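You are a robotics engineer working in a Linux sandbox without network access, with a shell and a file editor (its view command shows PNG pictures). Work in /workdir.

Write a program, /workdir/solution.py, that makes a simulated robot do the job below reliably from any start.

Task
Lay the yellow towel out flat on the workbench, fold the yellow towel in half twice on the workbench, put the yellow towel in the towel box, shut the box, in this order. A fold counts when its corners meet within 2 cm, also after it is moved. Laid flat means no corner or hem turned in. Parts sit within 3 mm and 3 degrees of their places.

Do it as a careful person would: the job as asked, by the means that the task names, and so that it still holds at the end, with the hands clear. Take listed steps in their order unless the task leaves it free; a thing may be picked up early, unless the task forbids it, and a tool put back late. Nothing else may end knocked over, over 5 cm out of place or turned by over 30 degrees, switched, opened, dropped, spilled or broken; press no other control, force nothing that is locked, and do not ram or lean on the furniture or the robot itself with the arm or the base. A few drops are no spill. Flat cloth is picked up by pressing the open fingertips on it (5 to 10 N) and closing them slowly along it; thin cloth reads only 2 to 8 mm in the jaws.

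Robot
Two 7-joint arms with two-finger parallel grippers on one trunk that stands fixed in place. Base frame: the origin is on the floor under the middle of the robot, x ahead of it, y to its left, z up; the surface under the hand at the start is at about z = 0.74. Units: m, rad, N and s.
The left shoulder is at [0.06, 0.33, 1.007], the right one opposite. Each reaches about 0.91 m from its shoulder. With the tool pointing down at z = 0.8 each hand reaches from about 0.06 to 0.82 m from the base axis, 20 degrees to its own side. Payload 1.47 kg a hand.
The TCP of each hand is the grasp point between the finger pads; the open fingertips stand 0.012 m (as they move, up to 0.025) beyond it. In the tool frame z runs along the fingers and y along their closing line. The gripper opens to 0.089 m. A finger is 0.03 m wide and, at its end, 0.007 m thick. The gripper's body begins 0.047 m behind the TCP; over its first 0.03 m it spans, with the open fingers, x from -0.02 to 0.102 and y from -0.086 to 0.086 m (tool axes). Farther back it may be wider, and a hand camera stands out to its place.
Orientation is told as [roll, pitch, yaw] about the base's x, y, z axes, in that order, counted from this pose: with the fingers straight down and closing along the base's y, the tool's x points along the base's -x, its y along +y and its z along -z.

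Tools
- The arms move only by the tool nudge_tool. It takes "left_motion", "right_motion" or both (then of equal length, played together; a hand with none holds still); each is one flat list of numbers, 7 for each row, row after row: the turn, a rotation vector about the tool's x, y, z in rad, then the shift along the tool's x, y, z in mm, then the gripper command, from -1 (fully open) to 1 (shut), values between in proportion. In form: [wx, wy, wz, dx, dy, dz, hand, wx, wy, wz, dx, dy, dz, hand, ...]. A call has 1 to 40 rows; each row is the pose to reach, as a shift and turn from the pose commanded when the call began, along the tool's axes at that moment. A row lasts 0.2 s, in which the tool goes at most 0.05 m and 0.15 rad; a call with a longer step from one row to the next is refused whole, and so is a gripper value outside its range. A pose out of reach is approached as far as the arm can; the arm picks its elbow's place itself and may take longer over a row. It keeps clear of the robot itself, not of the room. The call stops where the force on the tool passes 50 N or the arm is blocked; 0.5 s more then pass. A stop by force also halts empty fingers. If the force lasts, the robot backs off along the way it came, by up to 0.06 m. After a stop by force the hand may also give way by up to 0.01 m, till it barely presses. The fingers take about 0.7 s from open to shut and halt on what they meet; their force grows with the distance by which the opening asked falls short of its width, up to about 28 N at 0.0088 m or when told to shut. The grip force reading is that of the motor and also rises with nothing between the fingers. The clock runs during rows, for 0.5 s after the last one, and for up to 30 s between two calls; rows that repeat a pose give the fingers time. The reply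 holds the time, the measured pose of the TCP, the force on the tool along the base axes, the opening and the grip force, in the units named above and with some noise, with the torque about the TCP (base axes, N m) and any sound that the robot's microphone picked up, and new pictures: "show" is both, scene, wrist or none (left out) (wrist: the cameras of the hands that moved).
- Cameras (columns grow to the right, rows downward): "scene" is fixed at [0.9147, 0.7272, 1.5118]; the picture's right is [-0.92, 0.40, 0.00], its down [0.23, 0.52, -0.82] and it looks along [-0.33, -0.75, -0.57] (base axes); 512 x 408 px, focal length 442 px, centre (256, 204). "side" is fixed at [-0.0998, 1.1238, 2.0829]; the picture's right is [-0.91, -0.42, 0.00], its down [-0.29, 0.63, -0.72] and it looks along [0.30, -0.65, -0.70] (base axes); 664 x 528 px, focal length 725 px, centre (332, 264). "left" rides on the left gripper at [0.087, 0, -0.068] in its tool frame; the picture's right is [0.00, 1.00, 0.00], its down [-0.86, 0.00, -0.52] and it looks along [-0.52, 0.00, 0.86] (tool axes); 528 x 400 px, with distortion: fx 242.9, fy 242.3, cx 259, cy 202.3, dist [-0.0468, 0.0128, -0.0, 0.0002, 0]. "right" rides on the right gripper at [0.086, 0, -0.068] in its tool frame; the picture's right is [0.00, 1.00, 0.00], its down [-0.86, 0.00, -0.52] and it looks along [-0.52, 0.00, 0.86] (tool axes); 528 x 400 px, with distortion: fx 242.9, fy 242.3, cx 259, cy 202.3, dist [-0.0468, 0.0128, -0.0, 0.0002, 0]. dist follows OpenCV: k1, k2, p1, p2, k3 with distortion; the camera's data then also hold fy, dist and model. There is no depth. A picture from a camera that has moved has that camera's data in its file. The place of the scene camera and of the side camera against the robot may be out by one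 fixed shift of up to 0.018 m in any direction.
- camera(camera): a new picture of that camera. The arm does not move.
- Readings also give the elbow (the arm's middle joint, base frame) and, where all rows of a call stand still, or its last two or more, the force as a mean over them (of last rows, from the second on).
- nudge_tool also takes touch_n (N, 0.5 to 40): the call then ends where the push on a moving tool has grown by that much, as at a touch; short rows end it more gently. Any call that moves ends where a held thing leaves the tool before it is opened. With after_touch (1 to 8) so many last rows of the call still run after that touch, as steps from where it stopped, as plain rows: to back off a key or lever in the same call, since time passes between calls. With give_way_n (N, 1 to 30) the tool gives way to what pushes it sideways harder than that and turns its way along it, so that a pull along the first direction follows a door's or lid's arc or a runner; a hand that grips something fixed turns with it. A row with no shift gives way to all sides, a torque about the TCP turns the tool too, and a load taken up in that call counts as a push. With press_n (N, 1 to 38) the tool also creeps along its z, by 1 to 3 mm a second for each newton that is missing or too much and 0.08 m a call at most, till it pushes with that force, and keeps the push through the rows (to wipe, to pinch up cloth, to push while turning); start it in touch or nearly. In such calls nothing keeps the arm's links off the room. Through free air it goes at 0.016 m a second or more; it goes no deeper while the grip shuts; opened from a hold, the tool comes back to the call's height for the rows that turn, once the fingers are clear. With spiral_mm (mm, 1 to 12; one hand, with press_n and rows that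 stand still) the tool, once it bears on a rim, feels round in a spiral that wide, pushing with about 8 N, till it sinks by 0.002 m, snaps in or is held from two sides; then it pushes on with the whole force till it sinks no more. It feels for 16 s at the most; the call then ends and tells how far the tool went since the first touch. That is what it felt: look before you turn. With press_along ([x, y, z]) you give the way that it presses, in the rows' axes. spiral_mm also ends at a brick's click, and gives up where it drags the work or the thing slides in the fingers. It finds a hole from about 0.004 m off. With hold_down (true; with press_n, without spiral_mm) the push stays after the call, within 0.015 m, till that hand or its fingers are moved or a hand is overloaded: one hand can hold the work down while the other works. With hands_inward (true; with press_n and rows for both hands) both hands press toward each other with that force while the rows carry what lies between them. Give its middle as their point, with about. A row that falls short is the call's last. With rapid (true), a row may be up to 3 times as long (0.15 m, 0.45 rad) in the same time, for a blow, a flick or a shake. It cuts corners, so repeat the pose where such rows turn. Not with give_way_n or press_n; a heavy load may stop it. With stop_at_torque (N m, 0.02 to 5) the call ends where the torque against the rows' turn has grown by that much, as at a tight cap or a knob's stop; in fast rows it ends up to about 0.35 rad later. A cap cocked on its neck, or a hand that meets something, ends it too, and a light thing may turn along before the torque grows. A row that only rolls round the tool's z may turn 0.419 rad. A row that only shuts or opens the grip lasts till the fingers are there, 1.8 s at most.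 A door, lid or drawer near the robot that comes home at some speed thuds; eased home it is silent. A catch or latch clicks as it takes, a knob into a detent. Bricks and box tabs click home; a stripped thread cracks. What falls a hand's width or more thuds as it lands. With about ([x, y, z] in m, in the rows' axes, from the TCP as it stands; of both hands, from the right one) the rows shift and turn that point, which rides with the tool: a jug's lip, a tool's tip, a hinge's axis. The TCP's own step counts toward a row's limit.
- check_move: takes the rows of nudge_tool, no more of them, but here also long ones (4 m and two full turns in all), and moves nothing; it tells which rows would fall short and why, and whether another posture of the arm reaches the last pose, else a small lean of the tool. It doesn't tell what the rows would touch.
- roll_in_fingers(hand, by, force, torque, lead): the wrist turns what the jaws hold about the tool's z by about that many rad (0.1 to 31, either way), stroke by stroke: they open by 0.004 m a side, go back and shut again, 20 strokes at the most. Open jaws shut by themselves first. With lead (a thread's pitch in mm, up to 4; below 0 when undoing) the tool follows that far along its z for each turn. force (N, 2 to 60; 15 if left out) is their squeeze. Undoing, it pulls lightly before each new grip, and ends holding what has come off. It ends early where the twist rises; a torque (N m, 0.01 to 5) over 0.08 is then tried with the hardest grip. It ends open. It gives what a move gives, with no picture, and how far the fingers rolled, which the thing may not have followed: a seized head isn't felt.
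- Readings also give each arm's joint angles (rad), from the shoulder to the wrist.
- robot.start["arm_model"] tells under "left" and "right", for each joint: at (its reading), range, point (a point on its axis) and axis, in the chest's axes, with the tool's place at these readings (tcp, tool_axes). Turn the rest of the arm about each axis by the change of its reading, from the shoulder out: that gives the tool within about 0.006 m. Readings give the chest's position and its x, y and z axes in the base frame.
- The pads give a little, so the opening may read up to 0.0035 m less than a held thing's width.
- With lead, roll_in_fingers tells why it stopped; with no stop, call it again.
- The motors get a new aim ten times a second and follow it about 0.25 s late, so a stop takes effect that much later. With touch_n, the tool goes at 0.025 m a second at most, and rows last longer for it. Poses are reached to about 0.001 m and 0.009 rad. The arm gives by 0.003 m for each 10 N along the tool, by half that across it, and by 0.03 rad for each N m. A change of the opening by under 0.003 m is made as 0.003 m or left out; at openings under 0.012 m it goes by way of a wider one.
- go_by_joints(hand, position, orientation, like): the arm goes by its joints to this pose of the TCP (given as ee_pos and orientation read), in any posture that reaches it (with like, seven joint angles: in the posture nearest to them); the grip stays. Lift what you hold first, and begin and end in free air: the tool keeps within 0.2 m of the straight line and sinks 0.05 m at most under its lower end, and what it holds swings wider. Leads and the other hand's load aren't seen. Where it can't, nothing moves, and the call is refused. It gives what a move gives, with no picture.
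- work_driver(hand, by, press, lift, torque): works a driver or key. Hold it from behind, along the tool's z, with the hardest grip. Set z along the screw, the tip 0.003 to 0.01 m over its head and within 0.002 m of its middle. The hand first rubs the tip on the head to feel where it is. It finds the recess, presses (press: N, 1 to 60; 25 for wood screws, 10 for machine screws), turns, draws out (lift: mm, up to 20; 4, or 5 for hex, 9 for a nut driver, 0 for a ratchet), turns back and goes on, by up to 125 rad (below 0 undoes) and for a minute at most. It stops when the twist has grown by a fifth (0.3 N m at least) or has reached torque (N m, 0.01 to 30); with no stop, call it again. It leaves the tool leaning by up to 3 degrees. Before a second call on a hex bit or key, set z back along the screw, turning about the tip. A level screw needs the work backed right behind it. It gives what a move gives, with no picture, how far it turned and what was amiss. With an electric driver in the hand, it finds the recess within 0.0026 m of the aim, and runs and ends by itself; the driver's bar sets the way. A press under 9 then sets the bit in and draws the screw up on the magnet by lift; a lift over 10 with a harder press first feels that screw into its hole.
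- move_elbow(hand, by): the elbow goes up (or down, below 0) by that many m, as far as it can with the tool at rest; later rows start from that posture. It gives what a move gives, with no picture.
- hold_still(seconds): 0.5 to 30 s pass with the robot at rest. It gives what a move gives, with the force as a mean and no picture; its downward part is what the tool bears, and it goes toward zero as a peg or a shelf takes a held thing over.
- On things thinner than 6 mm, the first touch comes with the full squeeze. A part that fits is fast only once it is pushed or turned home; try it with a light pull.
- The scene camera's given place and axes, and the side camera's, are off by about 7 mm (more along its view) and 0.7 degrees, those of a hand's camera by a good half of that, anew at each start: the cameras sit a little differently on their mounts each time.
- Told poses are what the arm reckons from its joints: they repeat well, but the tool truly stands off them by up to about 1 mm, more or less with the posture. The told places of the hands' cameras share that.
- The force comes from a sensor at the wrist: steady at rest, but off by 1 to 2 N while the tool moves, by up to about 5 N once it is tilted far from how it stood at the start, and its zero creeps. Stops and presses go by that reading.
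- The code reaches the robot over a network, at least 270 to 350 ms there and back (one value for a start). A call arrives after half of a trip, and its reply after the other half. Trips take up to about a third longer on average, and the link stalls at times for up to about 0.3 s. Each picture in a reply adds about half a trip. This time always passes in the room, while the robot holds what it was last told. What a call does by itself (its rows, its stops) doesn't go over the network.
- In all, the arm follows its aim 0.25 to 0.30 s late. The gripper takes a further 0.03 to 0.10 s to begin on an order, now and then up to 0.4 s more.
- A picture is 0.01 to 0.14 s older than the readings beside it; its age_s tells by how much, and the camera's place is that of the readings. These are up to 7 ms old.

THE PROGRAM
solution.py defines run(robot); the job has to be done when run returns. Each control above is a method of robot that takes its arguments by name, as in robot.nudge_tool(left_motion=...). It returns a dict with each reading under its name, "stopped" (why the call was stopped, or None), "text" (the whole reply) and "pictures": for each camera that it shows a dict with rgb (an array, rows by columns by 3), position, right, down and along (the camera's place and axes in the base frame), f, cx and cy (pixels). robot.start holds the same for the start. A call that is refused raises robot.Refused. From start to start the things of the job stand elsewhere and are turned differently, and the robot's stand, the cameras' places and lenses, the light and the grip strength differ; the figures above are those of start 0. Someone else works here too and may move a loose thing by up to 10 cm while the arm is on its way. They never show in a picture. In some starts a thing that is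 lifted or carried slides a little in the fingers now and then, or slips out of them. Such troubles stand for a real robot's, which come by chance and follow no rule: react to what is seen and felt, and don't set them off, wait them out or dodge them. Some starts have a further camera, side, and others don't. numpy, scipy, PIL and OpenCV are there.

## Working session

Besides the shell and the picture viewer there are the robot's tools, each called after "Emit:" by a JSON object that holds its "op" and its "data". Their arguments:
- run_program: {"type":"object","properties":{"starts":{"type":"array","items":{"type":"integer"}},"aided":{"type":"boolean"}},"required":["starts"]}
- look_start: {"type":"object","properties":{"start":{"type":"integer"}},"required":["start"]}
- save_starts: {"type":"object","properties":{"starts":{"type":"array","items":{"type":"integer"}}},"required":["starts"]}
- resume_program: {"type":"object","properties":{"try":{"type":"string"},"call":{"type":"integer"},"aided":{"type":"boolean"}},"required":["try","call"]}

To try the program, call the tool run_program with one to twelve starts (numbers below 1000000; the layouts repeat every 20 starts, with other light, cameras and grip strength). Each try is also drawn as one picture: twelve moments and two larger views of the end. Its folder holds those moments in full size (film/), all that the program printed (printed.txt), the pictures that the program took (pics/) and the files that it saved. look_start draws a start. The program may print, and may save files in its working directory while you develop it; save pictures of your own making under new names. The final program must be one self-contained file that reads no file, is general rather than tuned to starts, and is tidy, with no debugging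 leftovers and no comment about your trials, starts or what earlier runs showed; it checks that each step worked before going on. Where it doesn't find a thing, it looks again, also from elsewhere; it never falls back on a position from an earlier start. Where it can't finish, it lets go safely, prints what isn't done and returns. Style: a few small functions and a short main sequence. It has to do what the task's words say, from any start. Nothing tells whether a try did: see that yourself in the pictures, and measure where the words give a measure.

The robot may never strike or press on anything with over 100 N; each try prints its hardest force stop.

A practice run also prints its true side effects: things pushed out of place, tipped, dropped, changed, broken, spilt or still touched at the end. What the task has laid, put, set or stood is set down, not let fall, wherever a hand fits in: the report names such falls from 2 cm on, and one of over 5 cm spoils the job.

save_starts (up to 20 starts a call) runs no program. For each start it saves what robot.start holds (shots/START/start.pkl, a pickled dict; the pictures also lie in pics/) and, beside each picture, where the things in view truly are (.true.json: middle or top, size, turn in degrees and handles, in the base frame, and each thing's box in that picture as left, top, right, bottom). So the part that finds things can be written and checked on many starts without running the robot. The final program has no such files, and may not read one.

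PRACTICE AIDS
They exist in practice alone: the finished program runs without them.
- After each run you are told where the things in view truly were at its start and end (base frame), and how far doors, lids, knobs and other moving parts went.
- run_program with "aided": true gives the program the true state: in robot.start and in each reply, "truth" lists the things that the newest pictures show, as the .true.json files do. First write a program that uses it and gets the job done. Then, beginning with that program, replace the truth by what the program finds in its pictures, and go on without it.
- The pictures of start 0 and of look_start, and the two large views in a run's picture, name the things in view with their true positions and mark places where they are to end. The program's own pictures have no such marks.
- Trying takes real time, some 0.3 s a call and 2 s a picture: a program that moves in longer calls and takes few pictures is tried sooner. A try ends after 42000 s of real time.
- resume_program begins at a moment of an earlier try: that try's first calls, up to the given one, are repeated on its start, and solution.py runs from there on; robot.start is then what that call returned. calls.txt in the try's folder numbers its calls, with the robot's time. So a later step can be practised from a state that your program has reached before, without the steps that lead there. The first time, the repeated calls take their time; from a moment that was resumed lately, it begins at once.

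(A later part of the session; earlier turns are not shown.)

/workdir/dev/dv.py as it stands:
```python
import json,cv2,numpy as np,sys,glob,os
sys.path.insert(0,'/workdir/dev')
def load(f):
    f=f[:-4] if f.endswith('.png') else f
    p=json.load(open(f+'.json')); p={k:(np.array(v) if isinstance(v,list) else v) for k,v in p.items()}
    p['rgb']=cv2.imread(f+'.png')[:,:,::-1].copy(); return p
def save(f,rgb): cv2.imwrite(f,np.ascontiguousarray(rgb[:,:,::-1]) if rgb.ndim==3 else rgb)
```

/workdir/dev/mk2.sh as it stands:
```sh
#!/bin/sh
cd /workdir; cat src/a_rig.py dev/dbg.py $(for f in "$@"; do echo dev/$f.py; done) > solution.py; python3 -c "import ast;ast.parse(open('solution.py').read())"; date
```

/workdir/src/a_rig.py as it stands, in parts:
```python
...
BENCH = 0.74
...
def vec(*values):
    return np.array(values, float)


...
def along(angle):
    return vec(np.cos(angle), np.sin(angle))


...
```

View /workdir/v/m2.png

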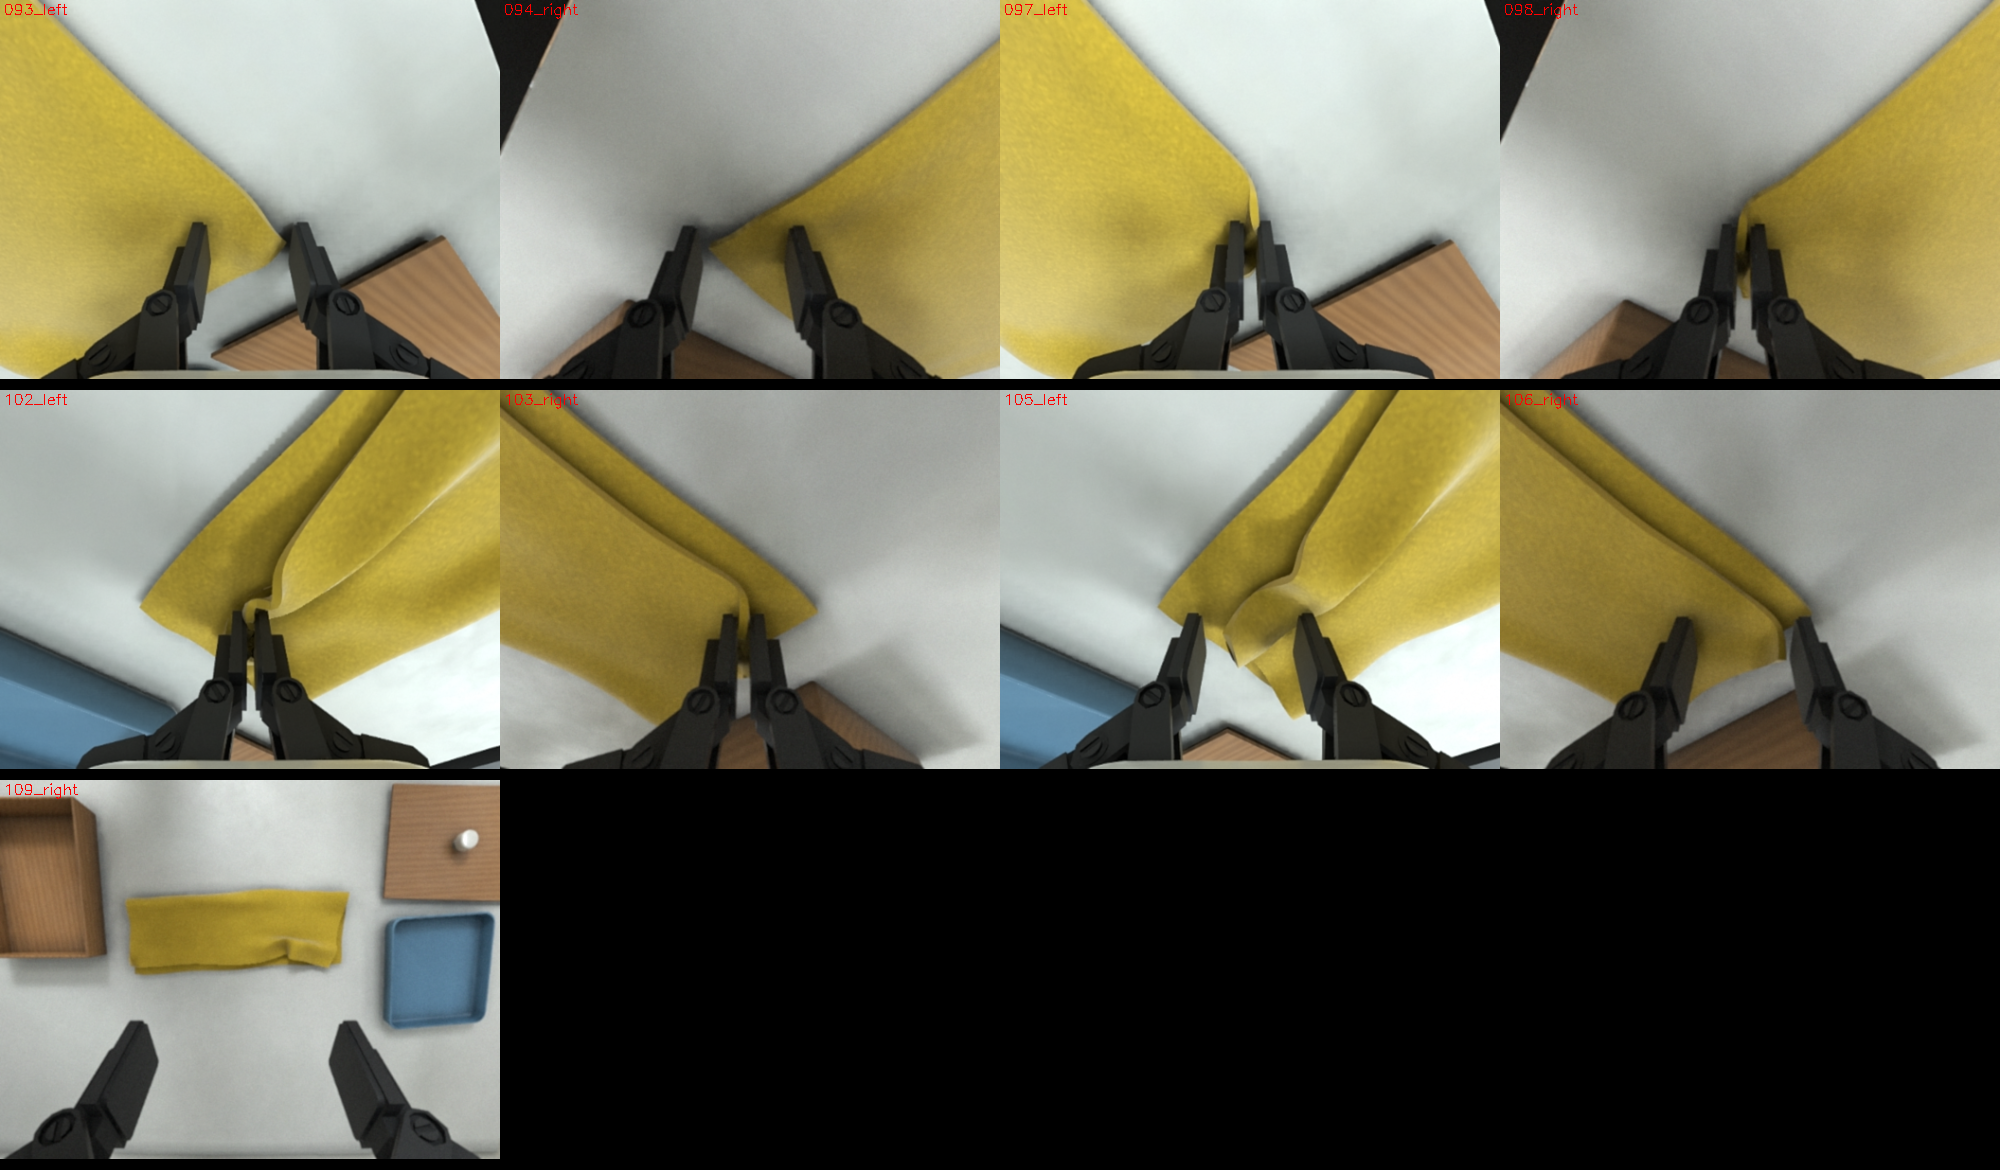

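```bash
cd /workdir
cat > src/b_see.py <<'EOF'


# ---------------------------------------------------------------- pictures

class View:
    """A picture with its camera's geometry and the colours of the things in it."""

    def __init__(self, picture, mount=np.zeros(6)):
        self.told = np.array(picture["position"]), np.column_stack([picture[k] for k in ("right", "down", "along")])
        self.lens = np.array([[picture["f"], 0, picture["cx"]], [0, picture.get("fy", picture["f"]), picture["cy"]], [0, 0, 1.0]])
        self.dist = np.array(picture.get("dist", np.zeros(5)), float)
        self.remount(mount)
        rgb = cv2.GaussianBlur(np.asarray(picture["rgb"], np.float32), (0, 0), 0.7) + 1
        top, low = rgb.max(2), rgb.min(2)
        grey = (top - low < 0.25 * top) & (top > np.percentile(top, 35)) & (top < 250)
        rgb /= np.median(rgb[grey], 0) if grey.sum() > 500 else np.median(rgb)
        red, green, blue = cv2.resize(rgb, None, fx=2, fy=2, interpolation=cv2.INTER_LINEAR).transpose(2, 0, 1)
        warm = (red - blue > 0.30 * red) & (red > 0.12)
        reddish = red - green > 0.42 * (red - blue)
        self.masks = {"towel": warm & ~reddish, "wood": warm & reddish,
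                      "tray": (blue - red > 0.25 * blue) & (blue > 0.3),
                      "dark": np.maximum(red, blue) < 0.33}

    def remount(self, mount):
        """Corrects the told place of the camera by a small turn and shift in its own axes."""
        position, axes = self.told
        self.position, self.axes = position + axes @ mount[3:], axes @ Rotation.from_rotvec(mount[:3]).as_matrix()

    def slopes(self, pixels):
        return cv2.undistortPoints(np.reshape(pixels, (-1, 1, 2)).astype(float), self.lens, self.dist)[:, 0]

    def on_plane(self, slopes, z):
        rays = np.column_stack([slopes, np.ones(len(slopes))]) @ self.axes.T
        return (self.position + rays * ((z - self.position[2]) / np.minimum(rays[:, 2:], -0.05)))[:, :2]

    def slopes_to(self, points):
        local = (points - self.position) @ self.axes
        return local[:, :2] / np.maximum(local[:, 2:], 0.01)

    def patches(self, colour, z):
        """The patches of a colour that may lie on the bench, the largest first."""
        mask = cv2.morphologyEx(self.masks[colour].astype(np.uint8), cv2.MORPH_OPEN, np.ones((3, 3)))
        hidden = cv2.dilate(cv2.morphologyEx(self.masks["dark"].astype(np.uint8), cv2.MORPH_OPEN, np.ones((13, 13))), np.ones((11, 11)))
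        hidden[:3], hidden[-3:], hidden[:, :3], hidden[:, -3:] = 1, 1, 1, 1
        found = []
        for contour in cv2.findContours(mask, cv2.RETR_EXTERNAL, cv2.CHAIN_APPROX_NONE)[0]:
            pixels = contour[:, 0]
            if len(pixels) > 60:
                found.append(Patch(self, self.slopes(pixels / 2 - 0.25), hidden[pixels[:, 1], pixels[:, 0]] == 0, z))
        return sorted((p for p in found if 0.2 < p.middle[0] < 1.05 and abs(p.middle[1]) < 0.9), key=lambda p: -p.area)


class Patch:
    """The outline of a patch of colour; where it is not clear, something hides its true edge."""

    def __init__(self, view, slopes, clear, z):
        self.view, self.slopes, self.clear = view, slopes, clear
        self.outline = view.on_plane(slopes, z)
        self.area = cv2.contourArea(self.outline.astype(np.float32))
        middle, size, angle = cv2.minAreaRect(self.outline.astype(np.float32))
        self.middle, self.size = vec(*middle), np.sort(size)[::-1]
        self.yaw = np.radians(angle) + (size[0] < size[1]) * np.pi / 2


def block_corners(place, size, heights):
    """The corners of an upright block at place = (x, y, yaw)."""
    length, width = along(place[2]) * size[0] / 2, along(place[2] + np.pi / 2) * size[1] / 2
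    return np.array([[*(place[:2] + a * length + b * width), z] for z in heights for a, b in ((1, 1), (-1, 1), (-1, -1), (1, -1))])


def outline_gaps(patch, corners):
    """How many pixels each clear point of the outline lies outside the picture of a block."""
    points = patch.view.slopes_to(corners)
    hull = points[cv2.convexHull(points.astype(np.float32), returnPoints=False)[:, 0]]
    edges = np.roll(hull, -1, 0) - hull
    normals = edges[:, ::-1] * (1, -1) / np.linalg.norm(edges, axis=1, keepdims=True)
    return (patch.slopes[patch.clear][::3] @ normals.T - (hull * normals).sum(1)).max(1) * patch.view.lens[0, 0]
EOF
cat > dev/t1.py <<'EOF'
import sys; sys.path.insert(0,'/workdir/dev')
from dv import *
exec(open('src/a_rig.py').read()+open('src/b_see.py').read())
R='runs/011_start9/pics/'
V=[View(load(R+n)) for n in ('132_right','134_right','137_right')]
P=[min(v.patches('wood',0.79),key=lambda p:np.linalg.norm(p.middle-(0.417,-0.535))) for v in V]
for p in P: print(p.middle,p.size,p.yaw,p.area,p.clear.mean())
def res(q):
    for v in V: v.remount(q[:6])
    C=block_corners(q[6:9],q[9:11],(BENCH,BENCH+q[11]))
    return np.concatenate([(outline_gaps(p,C)-q[12]) for p in P]+[q[:3]/0.007,q[3:6]/0.004])
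s=least_squares(res,[0]*6+[*P[0].middle,P[0].yaw,.25,.19,.055,0],loss='soft_l1',f_scale=0.5,x_scale=[.007]*3+[.004]*3+[.004,.004,.01,.004,.004,.004,1])
np.set_printoptions(precision=4,suppress=True)
print(s.x, np.median(np.abs(s.fun)), np.percentile(np.abs(s.fun),95), s.nfev)
print('sd',np.sqrt(np.diag(np.linalg.inv(s.jac.T@s.jac)))*0.3*4)
m=s.x[:6]
for f,tr in (('011_start9/pics/129_right',(0.344,0.198)),('012_start9/pics/174_right',(0.344,0.198)),('012_start9/pics/191_right',(0.417,-0.532))):
  for mm in (m*0,m):
    v=View(load('runs/'+f),mm); z=0.752 if tr[1]>0 else 0.803
    p=min(v.patches('wood',z),key=lambda p:np.linalg.norm(p.middle-tr))
    r=least_squares(lambda q:outline_gaps(p,block_corners(q[:3],(.25,.19),(q[3]-0.006,q[3])))-s.x[12],[*p.middle,p.yaw,z],loss='soft_l1',f_scale=.5,x_scale=.004)
    print(f,r.x,np.median(np.abs(r.fun)),p.clear.mean())
for f in ('009_start9/pics/092_right','011_start9/pics/129_right'):
    v=View(load('runs/'+f),m); p=v.patches('towel',0.744)[0]; o=p.outline
    print([o[np.argmax(o@d)] for d in ((1,-1),(-1,-1),(-1,1),(1,1))],p.area)
ims=[]
for f in ('011_start9/pics/129_right','011_start9/pics/134_right','012_start9/pics/172_right','012_start9/pics/188_right','004_start9/pics/026_left','011_start9/pics/139_right'):
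    pic=load('runs/'+f); v=View(pic); im=cv2.resize(pic['rgb'],None,fx=2,fy=2)//2
    for k,c in (('towel',(0,128,0)),('wood',(128,0,0)),('tray',(0,0,128)),('dark',(80,0,80))): im[v.masks[k]]+=np.array(c,np.uint8)
    ims.append(cv2.resize(im,None,fx=.6,fy=.6,interpolation=cv2.INTER_AREA))
save('v/m.png',np.vstack([np.hstack(ims[:3]),np.hstack(ims[3:])]))
EOF
time python3 dev/t1.py
```

```text
[ 0.41560388 -0.53206235] [0.25130531 0.197861  ] 3.1404015547922555 0.048994861652984056 1.0
[ 0.4184829  -0.53300214] [0.25327983 0.19289705] 0.0016034899425225223 0.047952783077074734 1.0
[ 0.42061394 -0.53711987] [0.25136819 0.19119291] 3.140128847096631 0.047531627128118537 1.0
[-0.0171  0.0037 -0.0028  0.001  -0.012   0.0084  0.4178 -0.5357  3.1409
  0.2487  0.1892  0.044  -0.9342] 0.23933632644523817 0.6913605376522819 15
sd [0.0027 0.0048 0.0036 0.0018 0.0015 0.0024 0.0002 0.0002 0.0049 0.0018
 0.0017 0.0026 0.5294]
011_start9/pics/129_right [0.3462 0.2021 1.5631 0.7515] 0.2797925654218757 0.9742441209406495
011_start9/pics/129_right [0.3482 0.1993 1.5636 0.7415] 0.40966420526882275 0.9742441209406495
012_start9/pics/174_right [0.3461 0.1995 1.5629 0.7511] 0.24947434916545863 1.0
012_start9/pics/174_right [0.3473 0.1976 1.567  0.7392] 0.21164087719222935 1.0
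012_start9/pics/191_right [ 0.4156 -0.5311  3.1301  0.8019] 0.3634804232164359 1.0
012_start9/pics/191_right [ 0.4175 -0.5306  3.1345  0.7906] 0.22419419630618898 1.0
[array([ 0.5683, -0.3741]), array([ 0.301 , -0.3484]), array([0.3143, 0.0219]), array([0.5777, 0.0167])] 0.10319181781736425
[array([ 0.5072, -0.1629]), array([ 0.3679, -0.1579]), array([0.3601, 0.0304]), array([0.4928, 0.0529])] 0.028104376043257474
real	0m2.025s
user	0m1.902s
sys	0m0.238s
```

View /workdir/v/m.png

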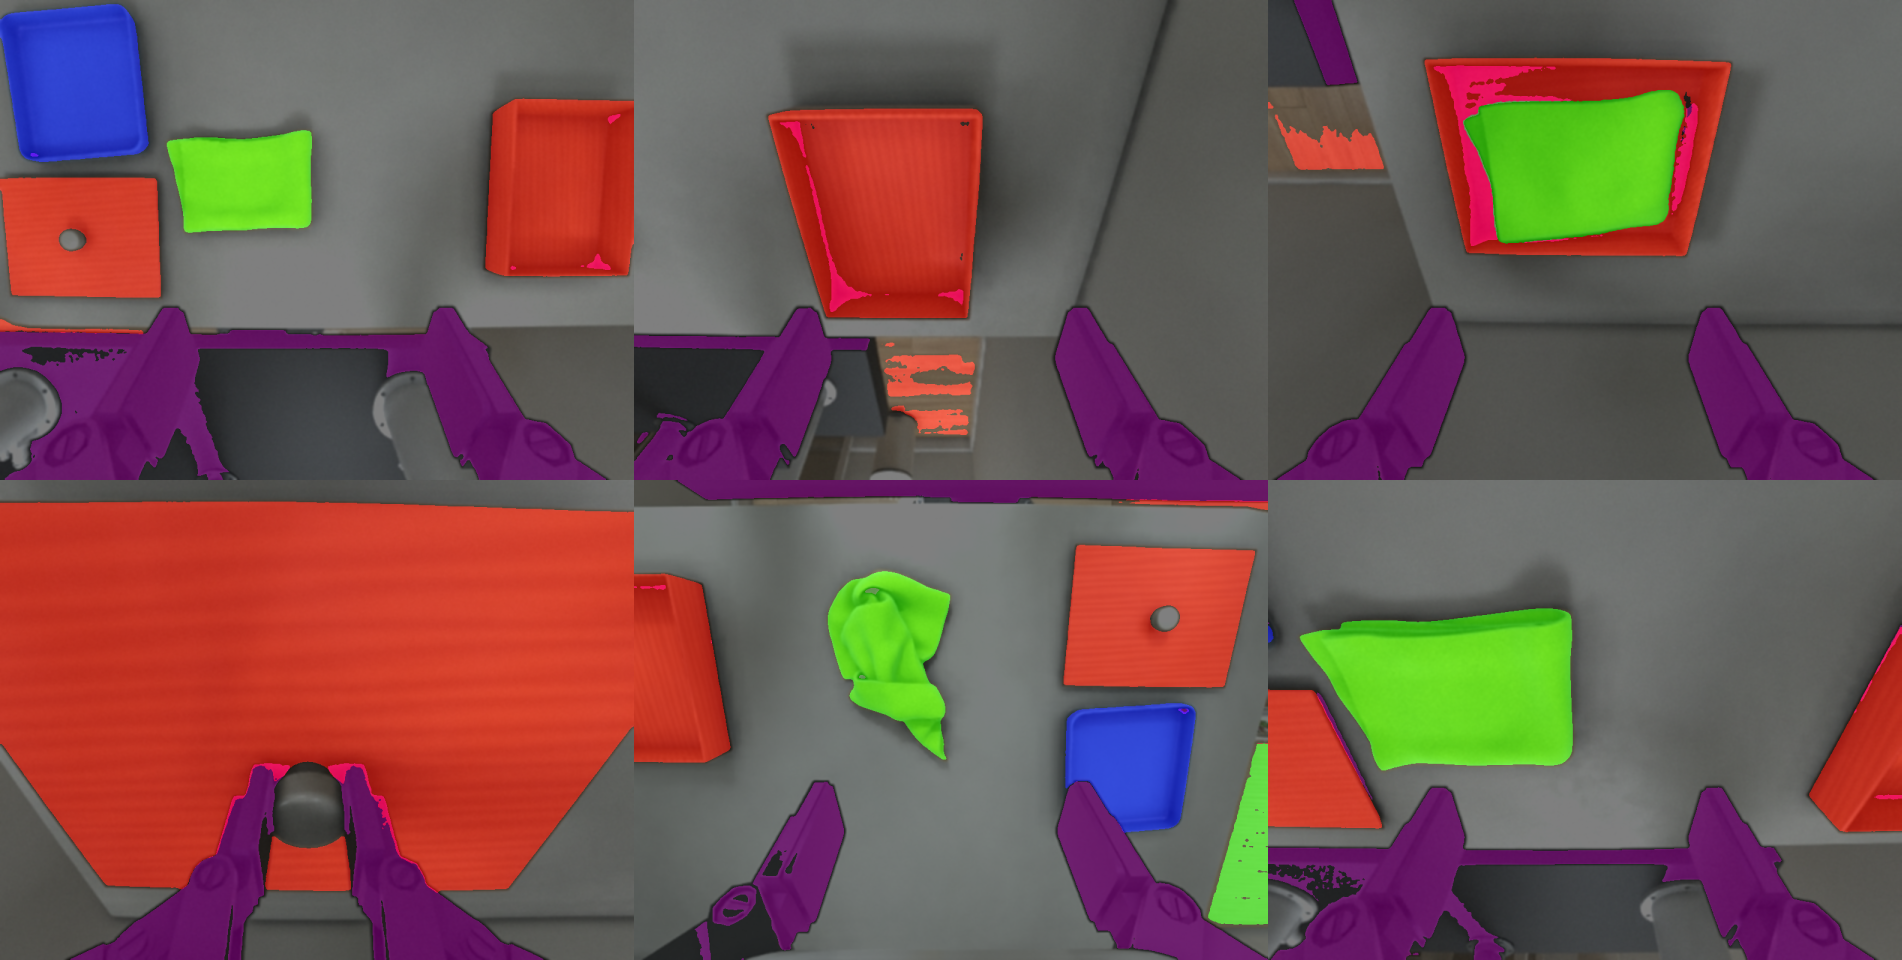

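```bash
cd /workdir && cat > dev/t1.py <<'EOF'
import sys; sys.path.insert(0,'/workdir/dev')
from dv import *
exec(open('src/a_rig.py').read()+open('src/b_see.py').read())
np.set_printoptions(precision=4,suppress=True,linewidth=200)
R='runs/011_start9/pics/'
V=[View(load(R+n)) for n in ('132_right','134_right','137_right')]
P=[min(v.patches('wood',0.79),key=lambda p:np.linalg.norm(p.middle-(0.417,-0.535))) for v in V]
for mode in (0,1):
  def res(q):
    for v in V: v.remount(q[:6])
    C=block_corners(q[6:9],(.25,.19) if mode==0 else q[10:12],(BENCH,BENCH+.055))
    return np.concatenate([(outline_gaps(p,C)-q[9]) for p in P]+[q[:3]/0.007*3,q[3:6]/0.004*3,(q[10:12]-(.25,.19))/0.01])
  s=least_squares(res,[0]*6+[*P[0].middle,P[0].yaw,0,.25,.19],loss='soft_l1',f_scale=0.5,x_scale=[.007]*3+[.004]*3+[.004,.004,.01,1,.004,.004])
  print(s.x, np.median(np.abs(s.fun)), np.percentile(np.abs(s.fun),95), s.nfev)
  m=s.x[:6]
  for f,tr in (('011_start9/pics/129_right',(0.344,0.198)),('012_start9/pics/174_right',(0.344,0.198)),('012_start9/pics/191_right',(0.417,-0.532)),('012_start9/pics/180_right',(0.344,0.198))):
    v=View(load('runs/'+f),m); z=0.752 if tr[1]>0 else 0.803
    p=min(v.patches('wood',z),key=lambda p:np.linalg.norm(p.middle-tr))
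    r=least_squares(lambda q:outline_gaps(p,block_corners(q[:3],(.25,.19),(q[3]-0.006,q[3])))-s.x[9],[*tr,np.pi/2*(tr[1]>0),z],loss='soft_l1',f_scale=.5,x_scale=.004)
    print(f,r.x,np.median(np.abs(r.fun)),p.clear.mean())
  for f in ('009_start9/pics/092_right','011_start9/pics/129_right'):
    v=View(load('runs/'+f),m); p=v.patches('towel',0.744)[0]; o=p.outline
    print([o[np.argmax(o@d)] for d in ((1,-1),(-1,-1),(-1,1),(1,1))],p.area)
ims=[]
res(s.x); C=block_corners(s.x[6:9],s.x[10:12],(BENCH,BENCH+.055))
for n,p in zip(('132_right','134_right','137_right'),P):
    pic=load(R+n); v=p.view; im=cv2.resize(pic['rgb'],None,fx=4,fy=4,interpolation=cv2.INTER_CUBIC)
    px=lambda sl:(cv2.projectPoints(np.column_stack([sl,np.ones(len(sl))]),np.zeros(3),np.zeros(3),v.lens,v.dist)[0][:,0]+.5)*4-.5
    for u in px(p.slopes[::6]): cv2.circle(im,tuple(np.round(u).astype(int)),1,(0,0,255),-1)
    for u in px(v.slopes_to(C)): cv2.circle(im,tuple(np.round(u).astype(int)),3,(255,0,0),-1)
    c=px(v.slopes_to(C)).mean(0).astype(int); ims.append(im[max(0,c[1]-400):max(0,c[1]-400)+800,c[0]-400:c[0]+400])
save('v/m.png',np.hstack(ims))
EOF
time python3 dev/t1.py
```

```text
[-0.0183  0.0032 -0.0024  0.0011 -0.008   0.0005  0.4177 -0.5361  3.1396 -1.9119  0.25    0.19  ] 0.23346897586924242 0.827452932699182 13
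011_start9/pics/129_right [0.3453 0.1936 1.5638 0.7573] 0.5387873253531709 0.9742441209406495
012_start9/pics/174_right [0.3483 0.1976 1.5663 0.7506] 0.2641122838858694 1.0
012_start9/pics/191_right [ 0.4175 -0.5297 -0.0075  0.8031] 0.1578138097707431 1.0
012_start9/pics/180_right [0.3505 0.1978 1.5676 0.7496] 0.4328817028179859 0.6455117209834191
[array([ 0.5729, -0.3782]), array([ 0.3003, -0.3517]), array([0.3141, 0.0258]), array([0.5826, 0.0205])] 0.10729969685376209
[array([ 0.5055, -0.1629]), array([ 0.3637, -0.1577]), array([0.3558, 0.0341]), array([0.491 , 0.0569])] 0.029145600413873124
[-0.0161 -0.0011 -0.0008  0.0028 -0.0071 -0.0005  0.4176 -0.5362  3.1367 -2.6084  0.2528  0.193 ] 0.23801751305620855 0.7955938767197278 15
011_start9/pics/129_right [0.3467 0.1893 1.5622 0.7654] 0.5153206695850596 0.9742441209406495
012_start9/pics/174_right [0.3492 0.197  1.5626 0.7535] 0.2731405457274283 1.0
012_start9/pics/191_right [ 0.418  -0.5287 -0.011   0.8066] 0.15388009313245377 1.0
012_start9/pics/180_right [0.3507 0.197  1.5637 0.7511] 0.43570323511656417 0.6455117209834191
[array([ 0.5724, -0.3791]), array([ 0.2986, -0.3521]), array([0.314 , 0.0267]), array([0.5828, 0.0204])] 0.10793076830133305
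[array([ 0.5061, -0.163 ]), array([ 0.3639, -0.1576]), array([0.3563, 0.0351]), array([0.4922, 0.0578])] 0.029387212132246023
real	0m1.325s
user	0m1.724s
sys	0m0.081s
```

View /workdir/v/m.png

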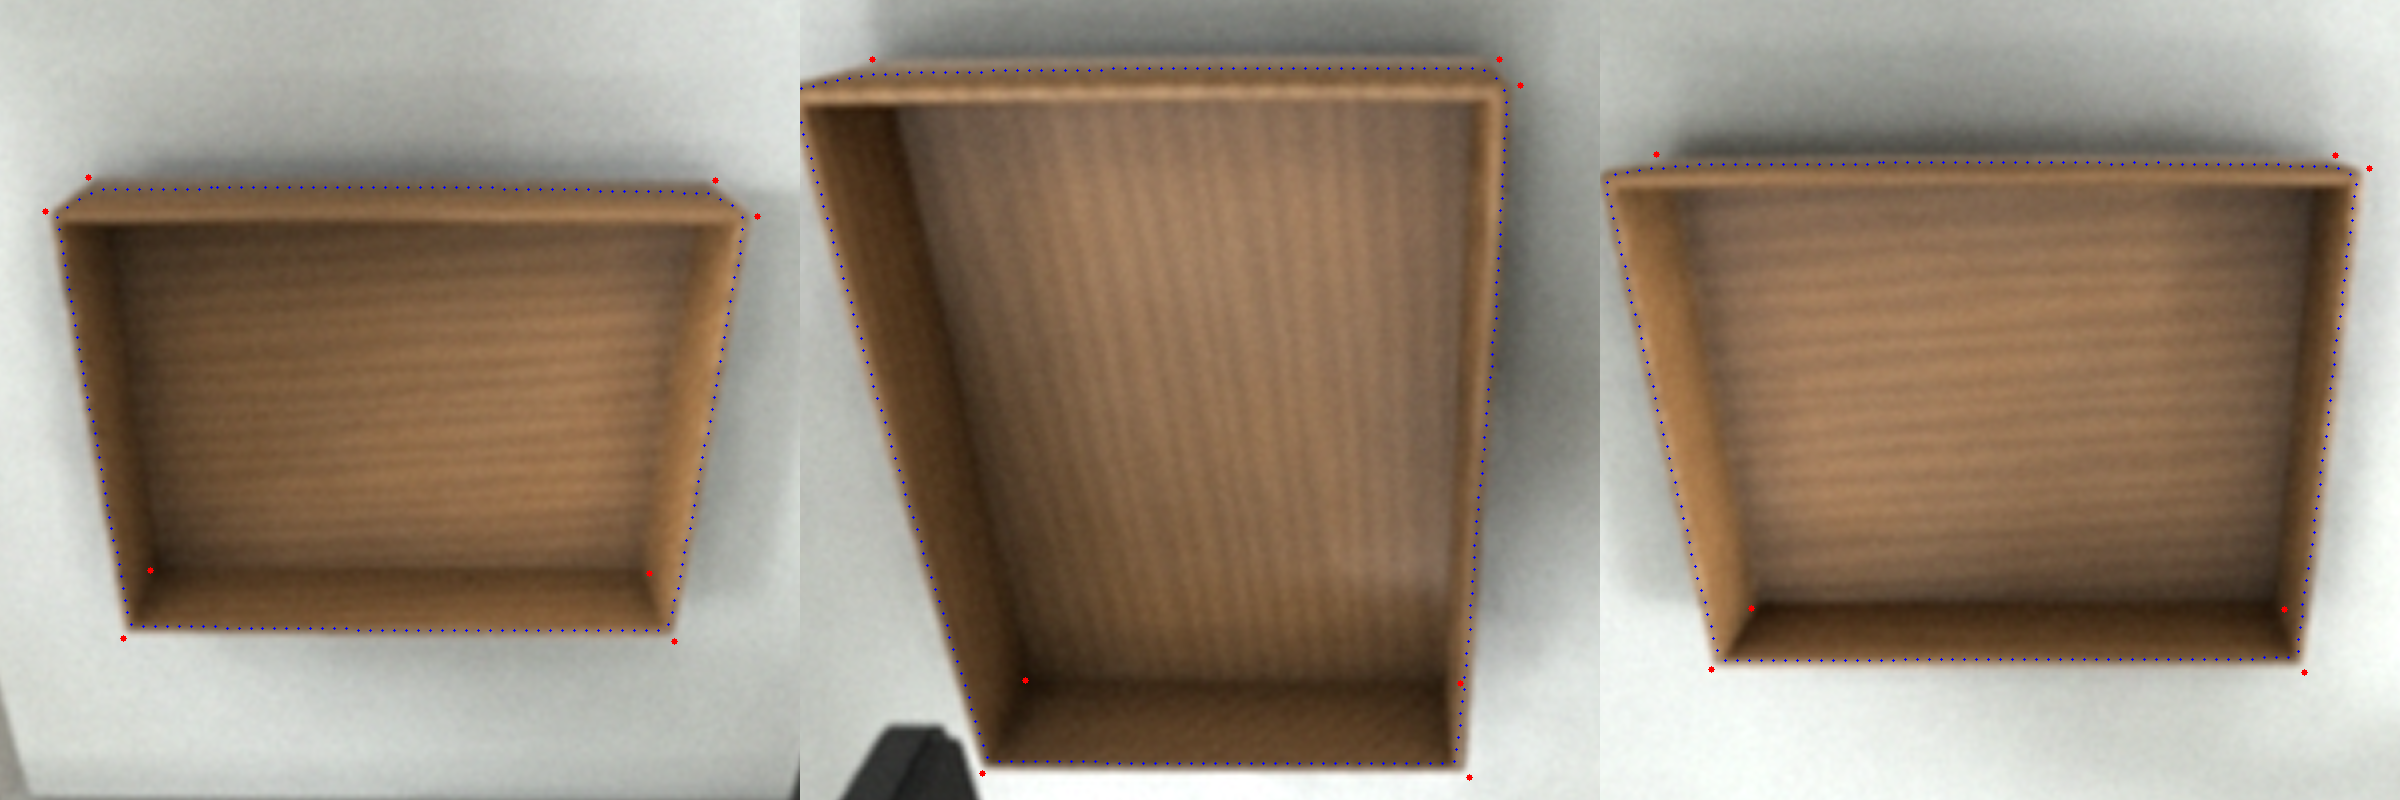

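```bash
cd /workdir && cat > dev/t2.py <<'EOF'
import sys; sys.path.insert(0,'/workdir/dev')
from dv import *
np.set_printoptions(precision=2,suppress=True,linewidth=220)
def prof(f,sl,axis):
    im=load(f)['rgb'].astype(float)[sl].mean(axis); lin=(im/255)**2.2*255
    print(f); print(' R',im[:,0].round()); print(' G',im[:,1].round()); print(' B',im[:,2].round()); print(' R-B',(im[:,0]-im[:,2]).round()); print(' linR-B',(lin[:,0]-lin[:,2]).round())
R='runs/011_start9/pics/'
prof(R+'132_right',np.s_[110:126,250:270],1)
prof(R+'132_right',np.s_[220:236,250:270],1)
prof('runs/012_start9/pics/174_right',np.s_[205:221,250:270],1)
prof('runs/012_start9/pics/174_right',np.s_[36:52,250:260],1)
prof('runs/009_start9/pics/092_right',np.s_[100:110,141:157],0)
prof(R+'141_left',np.s_[205:208,352:368],0)
EOF
python3 dev/t2.py
```

```text
runs/011_start9/pics/132_right
 R [126. 120. 115. 111. 110. 111. 111. 110. 108. 111. 120. 126. 133. 137. 138. 127.]
 G [127. 121. 116. 112. 107. 103.  98.  93.  87.  87.  92.  96. 101. 105. 105.  96.]
 B [123. 118. 112. 108. 102.  95.  85.  74.  65.  62.  64.  65.  69.  73.  74.  67.]
 R-B [ 3.  2.  2.  4.  8. 16. 26. 36. 43. 50. 56. 61. 64. 65. 64. 60.]
 linR-B [ 3.  2.  2.  3.  6. 12. 18. 23. 26. 30. 36. 42. 47. 49. 49. 42.]
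runs/011_start9/pics/132_right
 R [104. 109. 111. 116. 121. 121. 125. 134. 137. 147. 165. 171. 170. 170. 172. 175.]
 G [ 74.  78.  79.  83.  88.  87.  91. 102. 111. 131. 159. 170. 171. 173. 174. 177.]
 B [ 46.  48.  48.  51.  55.  54.  58.  70.  85. 114. 149. 163. 165. 167. 169. 171.]
 R-B [59. 61. 63. 65. 66. 67. 67. 63. 52. 34. 17.  8.  4.  3.  3.  4.]
 linR-B [30. 33. 35. 37. 41. 41. 44. 47. 42. 33. 21. 10.  6.  4.  4.  5.]
runs/012_start9/pics/174_right
 R [169. 172. 176. 174. 171. 173. 175. 172. 173. 183. 193. 195. 197. 201. 206. 211.]
 G [139. 143. 147. 144. 141. 143. 146. 147. 154. 174. 190. 197. 201. 204. 210. 215.]
 B [111. 114. 117. 115. 113. 115. 118. 122. 134. 162. 184. 193. 198. 201. 207. 211.]
 R-B [58. 58. 59. 58. 58. 58. 57. 51. 39. 22.  9.  2. -1. -0. -0.  0.]
 linR-B [62. 64. 67. 65. 63. 64. 65. 58. 46. 30. 13.  3. -1. -1. -1.  0.]
runs/012_start9/pics/174_right
 R [ 90.  89.  88.  86.  85.  82.  80.  84.  95. 114. 128. 134. 136. 139. 141. 141.]
 G [ 95.  93.  92.  91.  89.  85.  82.  81.  83.  91. 100. 103. 104. 107. 108. 108.]
 B [93. 92. 92. 90. 89. 85. 81. 76. 71. 72. 74. 74. 74. 76. 77. 77.]
 R-B [-3. -3. -3. -4. -4. -3. -0.  8. 23. 41. 54. 60. 62. 63. 64. 64.]
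 linR-B [-2. -2. -2. -2. -2. -2. -0.  4. 13. 27. 39. 45. 48. 50. 51. 51.]
runs/009_start9/pics/092_right
 R [175. 173. 170. 168. 164. 160. 159. 160. 160. 162. 164. 166. 167. 166. 165. 165.]
 G [176. 174. 172. 169. 165. 160. 155. 150. 144. 140. 139. 140. 140. 140. 139. 140.]
 B [168. 166. 164. 162. 158. 151. 141. 120.  92.  66.  52.  48.  48.  47.  46.  46.]
 R-B [  7.   7.   6.   6.   6.   9.  18.  39.  68.  96. 112. 118. 119. 120. 119. 119.]
 linR-B [ 9.  9.  8.  8.  8. 11. 21. 42. 65. 81. 89. 93. 94. 94. 92. 92.]
runs/011_start9/pics/141_left
 R [182. 184. 189. 194. 192. 187. 178. 173. 201. 217. 218. 220. 222. 224. 225. 225.]
 G [146. 148. 153. 158. 157. 154. 149. 154. 194. 220. 226. 229. 231. 233. 234. 235.]
 B [108. 111. 115. 118. 118. 116. 116. 128. 178. 212. 221. 225. 227. 229. 230. 230.]
 R-B [74. 73. 74. 75. 74. 71. 62. 45. 23.  5. -3. -5. -5. -5. -5. -5.]
 linR-B [ 82.  83.  88.  92.  90.  84.  71.  53.  36.  10.  -5.  -9. -10. -10. -10. -10.]
```

```bash
cd /workdir && python3 - <<'EOF'
s=open('src/b_see.py').read()
a=s.index("        warm = (red - blue > 0.30"); b=s.index("    def remount")
s=s[:a]+'''        warmth, near = red - blue, np.ones((11, 11))
        core = (warmth > 0.33 * red) & (warmth > 0.06)
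        warm = core | (cv2.dilate(core.astype(np.uint8), near) > 0) & (warmth > 0.5 * cv2.dilate(warmth, near))
        reddish = red - green > 0.40 * warmth
        self.richness = warmth / red
        self.masks = {"towel": warm & ~reddish, "wood": warm & reddish,
                      "tray": (warmth < -0.25 * blue) & (blue > 0.3),
                      "dark": (np.maximum(red, blue) < 0.33) & ~warm}

'''+s[b:]
open('src/b_see.py','w').write(s)
EOF
python3 dev/t1.py
```

```text
[-0.0126  0.009  -0.0092 -0.0008 -0.0055  0.0001  0.4176 -0.5355  3.1501 -0.8764  0.25    0.19  ] 0.22122876727816154 0.6319490845946213 13
011_start9/pics/129_right [0.3417 0.1972 1.5721 0.7513] 0.41400871083446045 0.9566184649610678
012_start9/pics/174_right [0.3472 0.1984 1.5755 0.7515] 0.2783695372492686 1.0
012_start9/pics/191_right [ 0.4167 -0.5298  0.0008  0.8029] 0.21568065353542465 1.0
012_start9/pics/180_right [0.3505 0.221  1.5757 0.7343] 0.8826038778480875 0.7007805724197745
[array([ 0.5743, -0.3764]), array([ 0.3026, -0.3545]), array([0.3129, 0.0267]), array([0.5813, 0.0208])] 0.10760622279720844
[array([ 0.5069, -0.1615]), array([ 0.3647, -0.1592]), array([0.3545, 0.0323]), array([0.4904, 0.0563])] 0.028939350420455347
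[-0.0107  0.0054 -0.0068  0.0005 -0.0047 -0.0003  0.4175 -0.5356  3.1466 -1.3006  0.2518  0.1916] 0.22033894530861042 0.6365958460182821 14
011_start9/pics/129_right [0.3431 0.1946 1.5697 0.7565] 0.4254665556909786 0.9566184649610678
012_start9/pics/174_right [0.3475 0.1979 1.5716 0.7531] 0.2796918678475424 1.0
012_start9/pics/191_right [ 0.4171 -0.5294 -0.003   0.805 ] 0.20019455767514716 1.0
012_start9/pics/180_right [0.3504 0.2203 1.5716 0.7353] 0.7993545708165068 0.7007805724197745
[array([ 0.5738, -0.3771]), array([ 0.3013, -0.3545]), array([0.3133, 0.0274]), array([0.5817, 0.0205])] 0.10792424516224561
[array([ 0.5072, -0.1617]), array([ 0.3648, -0.159 ]), array([0.3551, 0.033 ]), array([0.4915, 0.0568])] 0.0290812382571711
```

```bash
cd /workdir && cat > dev/t3.py <<'EOF'
import sys; sys.path.insert(0,'/workdir/dev')
from dv import *
exec(open('src/a_rig.py').read()+open('src/b_see.py').read())
np.set_printoptions(precision=4,suppress=True,linewidth=200)
L=('011_start9/pics/129_right','012_start9/pics/174_right','012_start9/pics/178_right','011_start9/pics/139_right')
B=('011_start9/pics/132_right','011_start9/pics/134_right','011_start9/pics/137_right','011_start9/pics/129_right','012_start9/pics/172_right','012_start9/pics/165_right')
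def get(f,tr,z):
    v=View(load('runs/'+f)); return min([p for p in v.patches('wood',z) if p.area>0.005],key=lambda p:np.linalg.norm(p.middle-tr))
PL=[get(f,(0.344,0.198),0.75) for f in L[:3]]; PB=[get(f,(0.417,-0.535),0.79) for f in B[:5]]
def parts(q):
    for p in PL+PB: p.view.remount(q[:6])
    return [outline_gaps(p,block_corners(vec(.344,.198,np.pi/2+q[10]),(.25,.19),(q[6]-0.006,q[6])))-q[7] for p in PL]+[outline_gaps(p,block_corners(vec(.417,-.535,0),vec(.25,.19)+q[8],(q[9],.795)))-q[7] for p in PB]
s=least_squares(lambda q:np.concatenate(parts(q)),[0]*6+[.752,0,0,.74,0],loss='cauchy',f_scale=.5,x_scale=[.007]*3+[.004]*4+[1,.004,.004,.01])
print(s.x)
for r in parts(s.x): print(len(r),np.percentile(r,[5,25,50,75,95]))
EOF
python3 dev/t3.py
cat > dev/t4.py <<'EOF'
import sys,pickle; sys.path.insert(0,'/workdir/dev')
from dv import *
ims=[]
for i in range(10):
    s=pickle.load(open(f'shots/{i}/start.pkl','rb'))
    p=s['pictures']['right']; im=p['rgb']; print(i,p['f'],p['cx'],p['cy'],im.shape, (np.array(p['position'])-s['right_ee_pos']).round(4), np.array(p['along']).round(3))
    ims.append(cv2.resize(im[225:305,130:400],None,fx=3,fy=3,interpolation=cv2.INTER_CUBIC))
save('v/m.png',np.hstack([np.vstack(ims[:5]),np.vstack(ims[5:])]))
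EOF
python3 dev/t4.py
```

```text
[-0.0028  0.0019 -0.0014  0.0014 -0.0008  0.0028  0.7501 -0.4181 -0.002   0.7413 -0.0064]
287 [-1.2148 -0.4439 -0.0707  0.1399  0.2543]
527 [-3.7571 -0.3248 -0.0422  0.1922  0.3975]
938 [-143.7471  -99.8698   -0.2569    0.0372    0.2905]
344 [-1.4357 -0.5056 -0.0743  0.1577  0.5257]
424 [-0.9974 -0.5816 -0.2327  0.1805  1.2057]
385 [-0.5727 -0.1539 -0.0995  0.1172  0.4774]
256 [-0.5969  0.1438  0.3381  0.491   0.6747]
507 [-0.4059 -0.1473  0.1291  0.3801  0.7576]
0 242.9 259.0 202.3 (400, 528, 3) [-0.0872 -0.0005  0.0674] [ 0.518 -0.002 -0.855]
1 242.9 259.0 202.3 (400, 528, 3) [-0.0874 -0.0006  0.0674] [ 0.518 -0.    -0.855]
2 242.9 259.0 202.3 (400, 528, 3) [-0.0873 -0.0007  0.0674] [ 0.518 -0.001 -0.855]
3 242.9 259.0 202.3 (400, 528, 3) [-0.0874 -0.0005  0.0675] [ 0.518  0.    -0.855]
4 242.9 259.0 202.3 (400, 528, 3) [-0.0873 -0.0005  0.0675] [ 0.517  0.001 -0.856]
5 242.9 259.0 202.3 (400, 528, 3) [-0.0874 -0.001   0.0674] [ 0.517  0.002 -0.856]
6 242.9 259.0 202.3 (400, 528, 3) [-0.087  -0.0008  0.0677] [ 0.517 -0.    -0.856]
7 242.9 259.0 202.3 (400, 528, 3) [-0.0876 -0.0009  0.0675] [ 0.518  0.    -0.855]
8 242.9 259.0 202.3 (400, 528, 3) [-0.0873 -0.0007  0.0674] [ 0.519  0.    -0.855]
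9 242.9 259.0 202.3 (400, 528, 3) [-0.0873 -0.0003  0.0674] [ 0.519 -0.    -0.855]
```

```bash
cd /workdir && cat > dev/t1.py <<'EOF'
import sys; sys.path.insert(0,'/workdir/dev')
from dv import *
exec(open('src/a_rig.py').read()+open('src/b_see.py').read())
np.set_printoptions(precision=4,suppress=True,linewidth=200)
R='runs/011_start9/pics/'
V=[View(load(R+n)) for n in ('132_right','134_right','137_right')]
P=[min(v.patches('wood',0.79),key=lambda p:np.linalg.norm(p.middle-(0.417,-0.535))) for v in V]
def gaps(p,place,size,zs,r):
    C=block_corners(place,vec(*size)-2*r,(zs[0]+r,zs[1]-r))
    sl=p.slopes[p.clear][::3]; rays=np.column_stack([sl,np.ones(len(sl))])@p.view.axes.T; depth=(zs[1]-p.view.position[2])/rays[:,2]
    return outline_gaps(p,C)-r*242/depth
for r,w in ((0,3),(0.002,3),(0.003,3),(0.002,6)):
  def res(q):
    for v in V: v.remount(q[:6])
    return np.concatenate([gaps(p,q[6:9],(.25,.19),(BENCH,BENCH+.055),r)-q[9] for p in P]+[q[:3]/0.005*w,q[3:6]/0.003*w])
  s=least_squares(lambda q:(lambda f:np.r_[np.tanh(f[:-6]),f[-6:]])(res(q)),[0]*6+[*P[0].middle,P[0].yaw,0],x_scale=[.007]*3+[.004]*3+[.004,.004,.01,1])
  print(r,w,s.x, np.median(np.abs(s.fun)), np.percentile(np.abs(s.fun),95), s.cost)
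  m=s.x[:6]
  for f,tr in (('011_start9/pics/129_right',(0.344,0.198)),('012_start9/pics/174_right',(0.344,0.198)),('012_start9/pics/191_right',(0.417,-0.532)),('012_start9/pics/178_right',(0.344,0.198))):
    v=View(load('runs/'+f),m); z=0.751 if tr[1]>0 else 0.803
    p=min([p for p in v.patches('wood',z) if p.area>.005],key=lambda p:np.linalg.norm(p.middle-tr))
    q=least_squares(lambda q:gaps(p,q[:3],(.25,.19),(q[3]-0.006,q[3]),r)-s.x[9],[*tr,np.pi/2*(tr[1]>0),z],loss='cauchy',f_scale=.5,x_scale=.004)
    print('   ',f,q.x,np.median(np.abs(q.fun)).round(2),p.clear.mean().round(2))
EOF
python3 dev/t1.py
```

```text
0 3 [-0.0037  0.0026 -0.0003  0.0011 -0.0017  0.0016  0.4173 -0.5356  3.1402 -1.0106] 0.22339524801454602 0.6916970647869681 71.44686120225988
    011_start9/pics/129_right [0.3455 0.1968 1.564  0.7536] 0.36 0.96
    012_start9/pics/174_right [0.3456 0.1976 1.5642 0.7519] 0.18 1.0
    012_start9/pics/191_right [ 0.4174 -0.531  -0.0098  0.8027] 0.25 1.0
    012_start9/pics/178_right [0.3454 0.198  1.5641 0.751 ] 0.38 0.68
0.002 3 [-0.0039  0.0024  0.0002  0.0012 -0.0023  0.0027  0.4172 -0.5355  3.1395 -0.8731] 0.22518193684929508 0.7194738745843049 76.88576074555904
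    011_start9/pics/129_right [0.3461 0.195  1.5621 0.7552] 0.13 0.96
    012_start9/pics/174_right [0.3458 0.1976 1.5636 0.7522] 0.18 1.0
    012_start9/pics/191_right [ 0.4174 -0.5309 -0.0103  0.8029] 0.24 1.0
    012_start9/pics/178_right [0.3457 0.198  1.5636 0.7513] 0.4 0.68
0.003 3 [-0.004   0.0024  0.0006  0.0012 -0.0026  0.0034  0.4172 -0.5354  3.1391 -0.8147] 0.22624116086059443 0.7379560806189313 80.94249347535593
    011_start9/pics/129_right [0.3464 0.1941 1.5616 0.756 ] 0.09 0.96
    012_start9/pics/174_right [0.3458 0.1976 1.5633 0.7522] 0.18 1.0
    012_start9/pics/191_right [ 0.4175 -0.5308 -0.0106  0.803 ] 0.24 1.0
    012_start9/pics/178_right [0.3457 0.198  1.5633 0.7514] 0.4 0.68
0.002 6 [-0.0014  0.0019  0.0004  0.0015 -0.001   0.0016  0.4172 -0.5355  3.1394 -0.6283] 0.2681171856415565 0.6950907707347593 96.00483879543212
    011_start9/pics/129_right [0.346  0.1963 1.5622 0.7547] 0.11 0.96
    012_start9/pics/174_right [0.3458 0.1974 1.563  0.7529] 0.16 1.0
    012_start9/pics/191_right [ 0.4176 -0.5308 -0.0107  0.8032] 0.26 1.0
    012_start9/pics/178_right [0.3454 0.1977 1.5631 0.7526] 0.38 0.68
```

```bash
cd /workdir && python3 - <<'EOF'
import pickle,numpy as np
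s=pickle.load(open('shots/9/start.pkl','rb'))
print([k for k in s])
for h in ('left','right'):
    m=s['arm_model'][h]; print(h,{k:v for k,v in m.items() if k!='joints'})
    for j in m['joints']: print('  ',j)
for i in range(20):
    s=pickle.load(open(f'shots/{i}/start.pkl','rb')); print(i,s['left_ee_pos'],s['right_ee_pos'],s['left_joint angles'],s['right_joint angles'],list(s['pictures']))
EOF
```

```text
['stopped', 'text', 'time_s', 'left_ee_pos', 'left_orientation', 'left_ft_force', 'left_ft_torque', 'left_grip_width', 'left_gripper_force', 'left_joint angles', 'left_elbow', 'right_ee_pos', 'right_orientation', 'right_ft_force', 'right_ft_torque', 'right_grip_width', 'right_gripper_force', 'right_joint angles', 'right_elbow', 'chest position', 'chest axes', 'pictures', 'arm_model']
left {'at': [0.68888, -0.20717, -0.23405, 2.16718, -0.05114, 1.17688, -2.66198], 'range': [[-3.05433, 3.05433], [-2.02458, 2.05949], [-3.05433, 3.05433], [-0.05236, 3.15905], [-3.05433, 3.05433], [-1.65806, 3.10669], [-3.05433, 3.05433]], 'point': [[0.06, 0.33, 0.0], [0.06, 0.33, 0.0], [0.0135, 0.3683, 0.2867], [0.0598, 0.3459, 0.2972], [0.3686, 0.1899, 0.2372], [0.3686, 0.1899, 0.2372], [0.436, 0.1548, 0.1402]], 'axis': [[0.0, 0.0, -1.0], [0.6357, 0.772, 0.0], [0.1588, -0.1308, -0.9786], [0.4431, 0.8952, -0.0477], [-0.8192, 0.426, 0.384], [0.4612, 0.8873, -0.0005], [0.0003, 0.0003, 1.0]], 'slides': [False, False, False, False, False, False, False], 'tcp': [0.4359, 0.1548, -0.0096], 'tool_axes': [[-1.0, -0.0003, 0.0003], [-0.0003, 1.0, -0.0004], [-0.0003, -0.0003, -1.0]]}Traceback (most recent call last):
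  File "<stdin>", line 6, in <module>
KeyError: 'joints'
```

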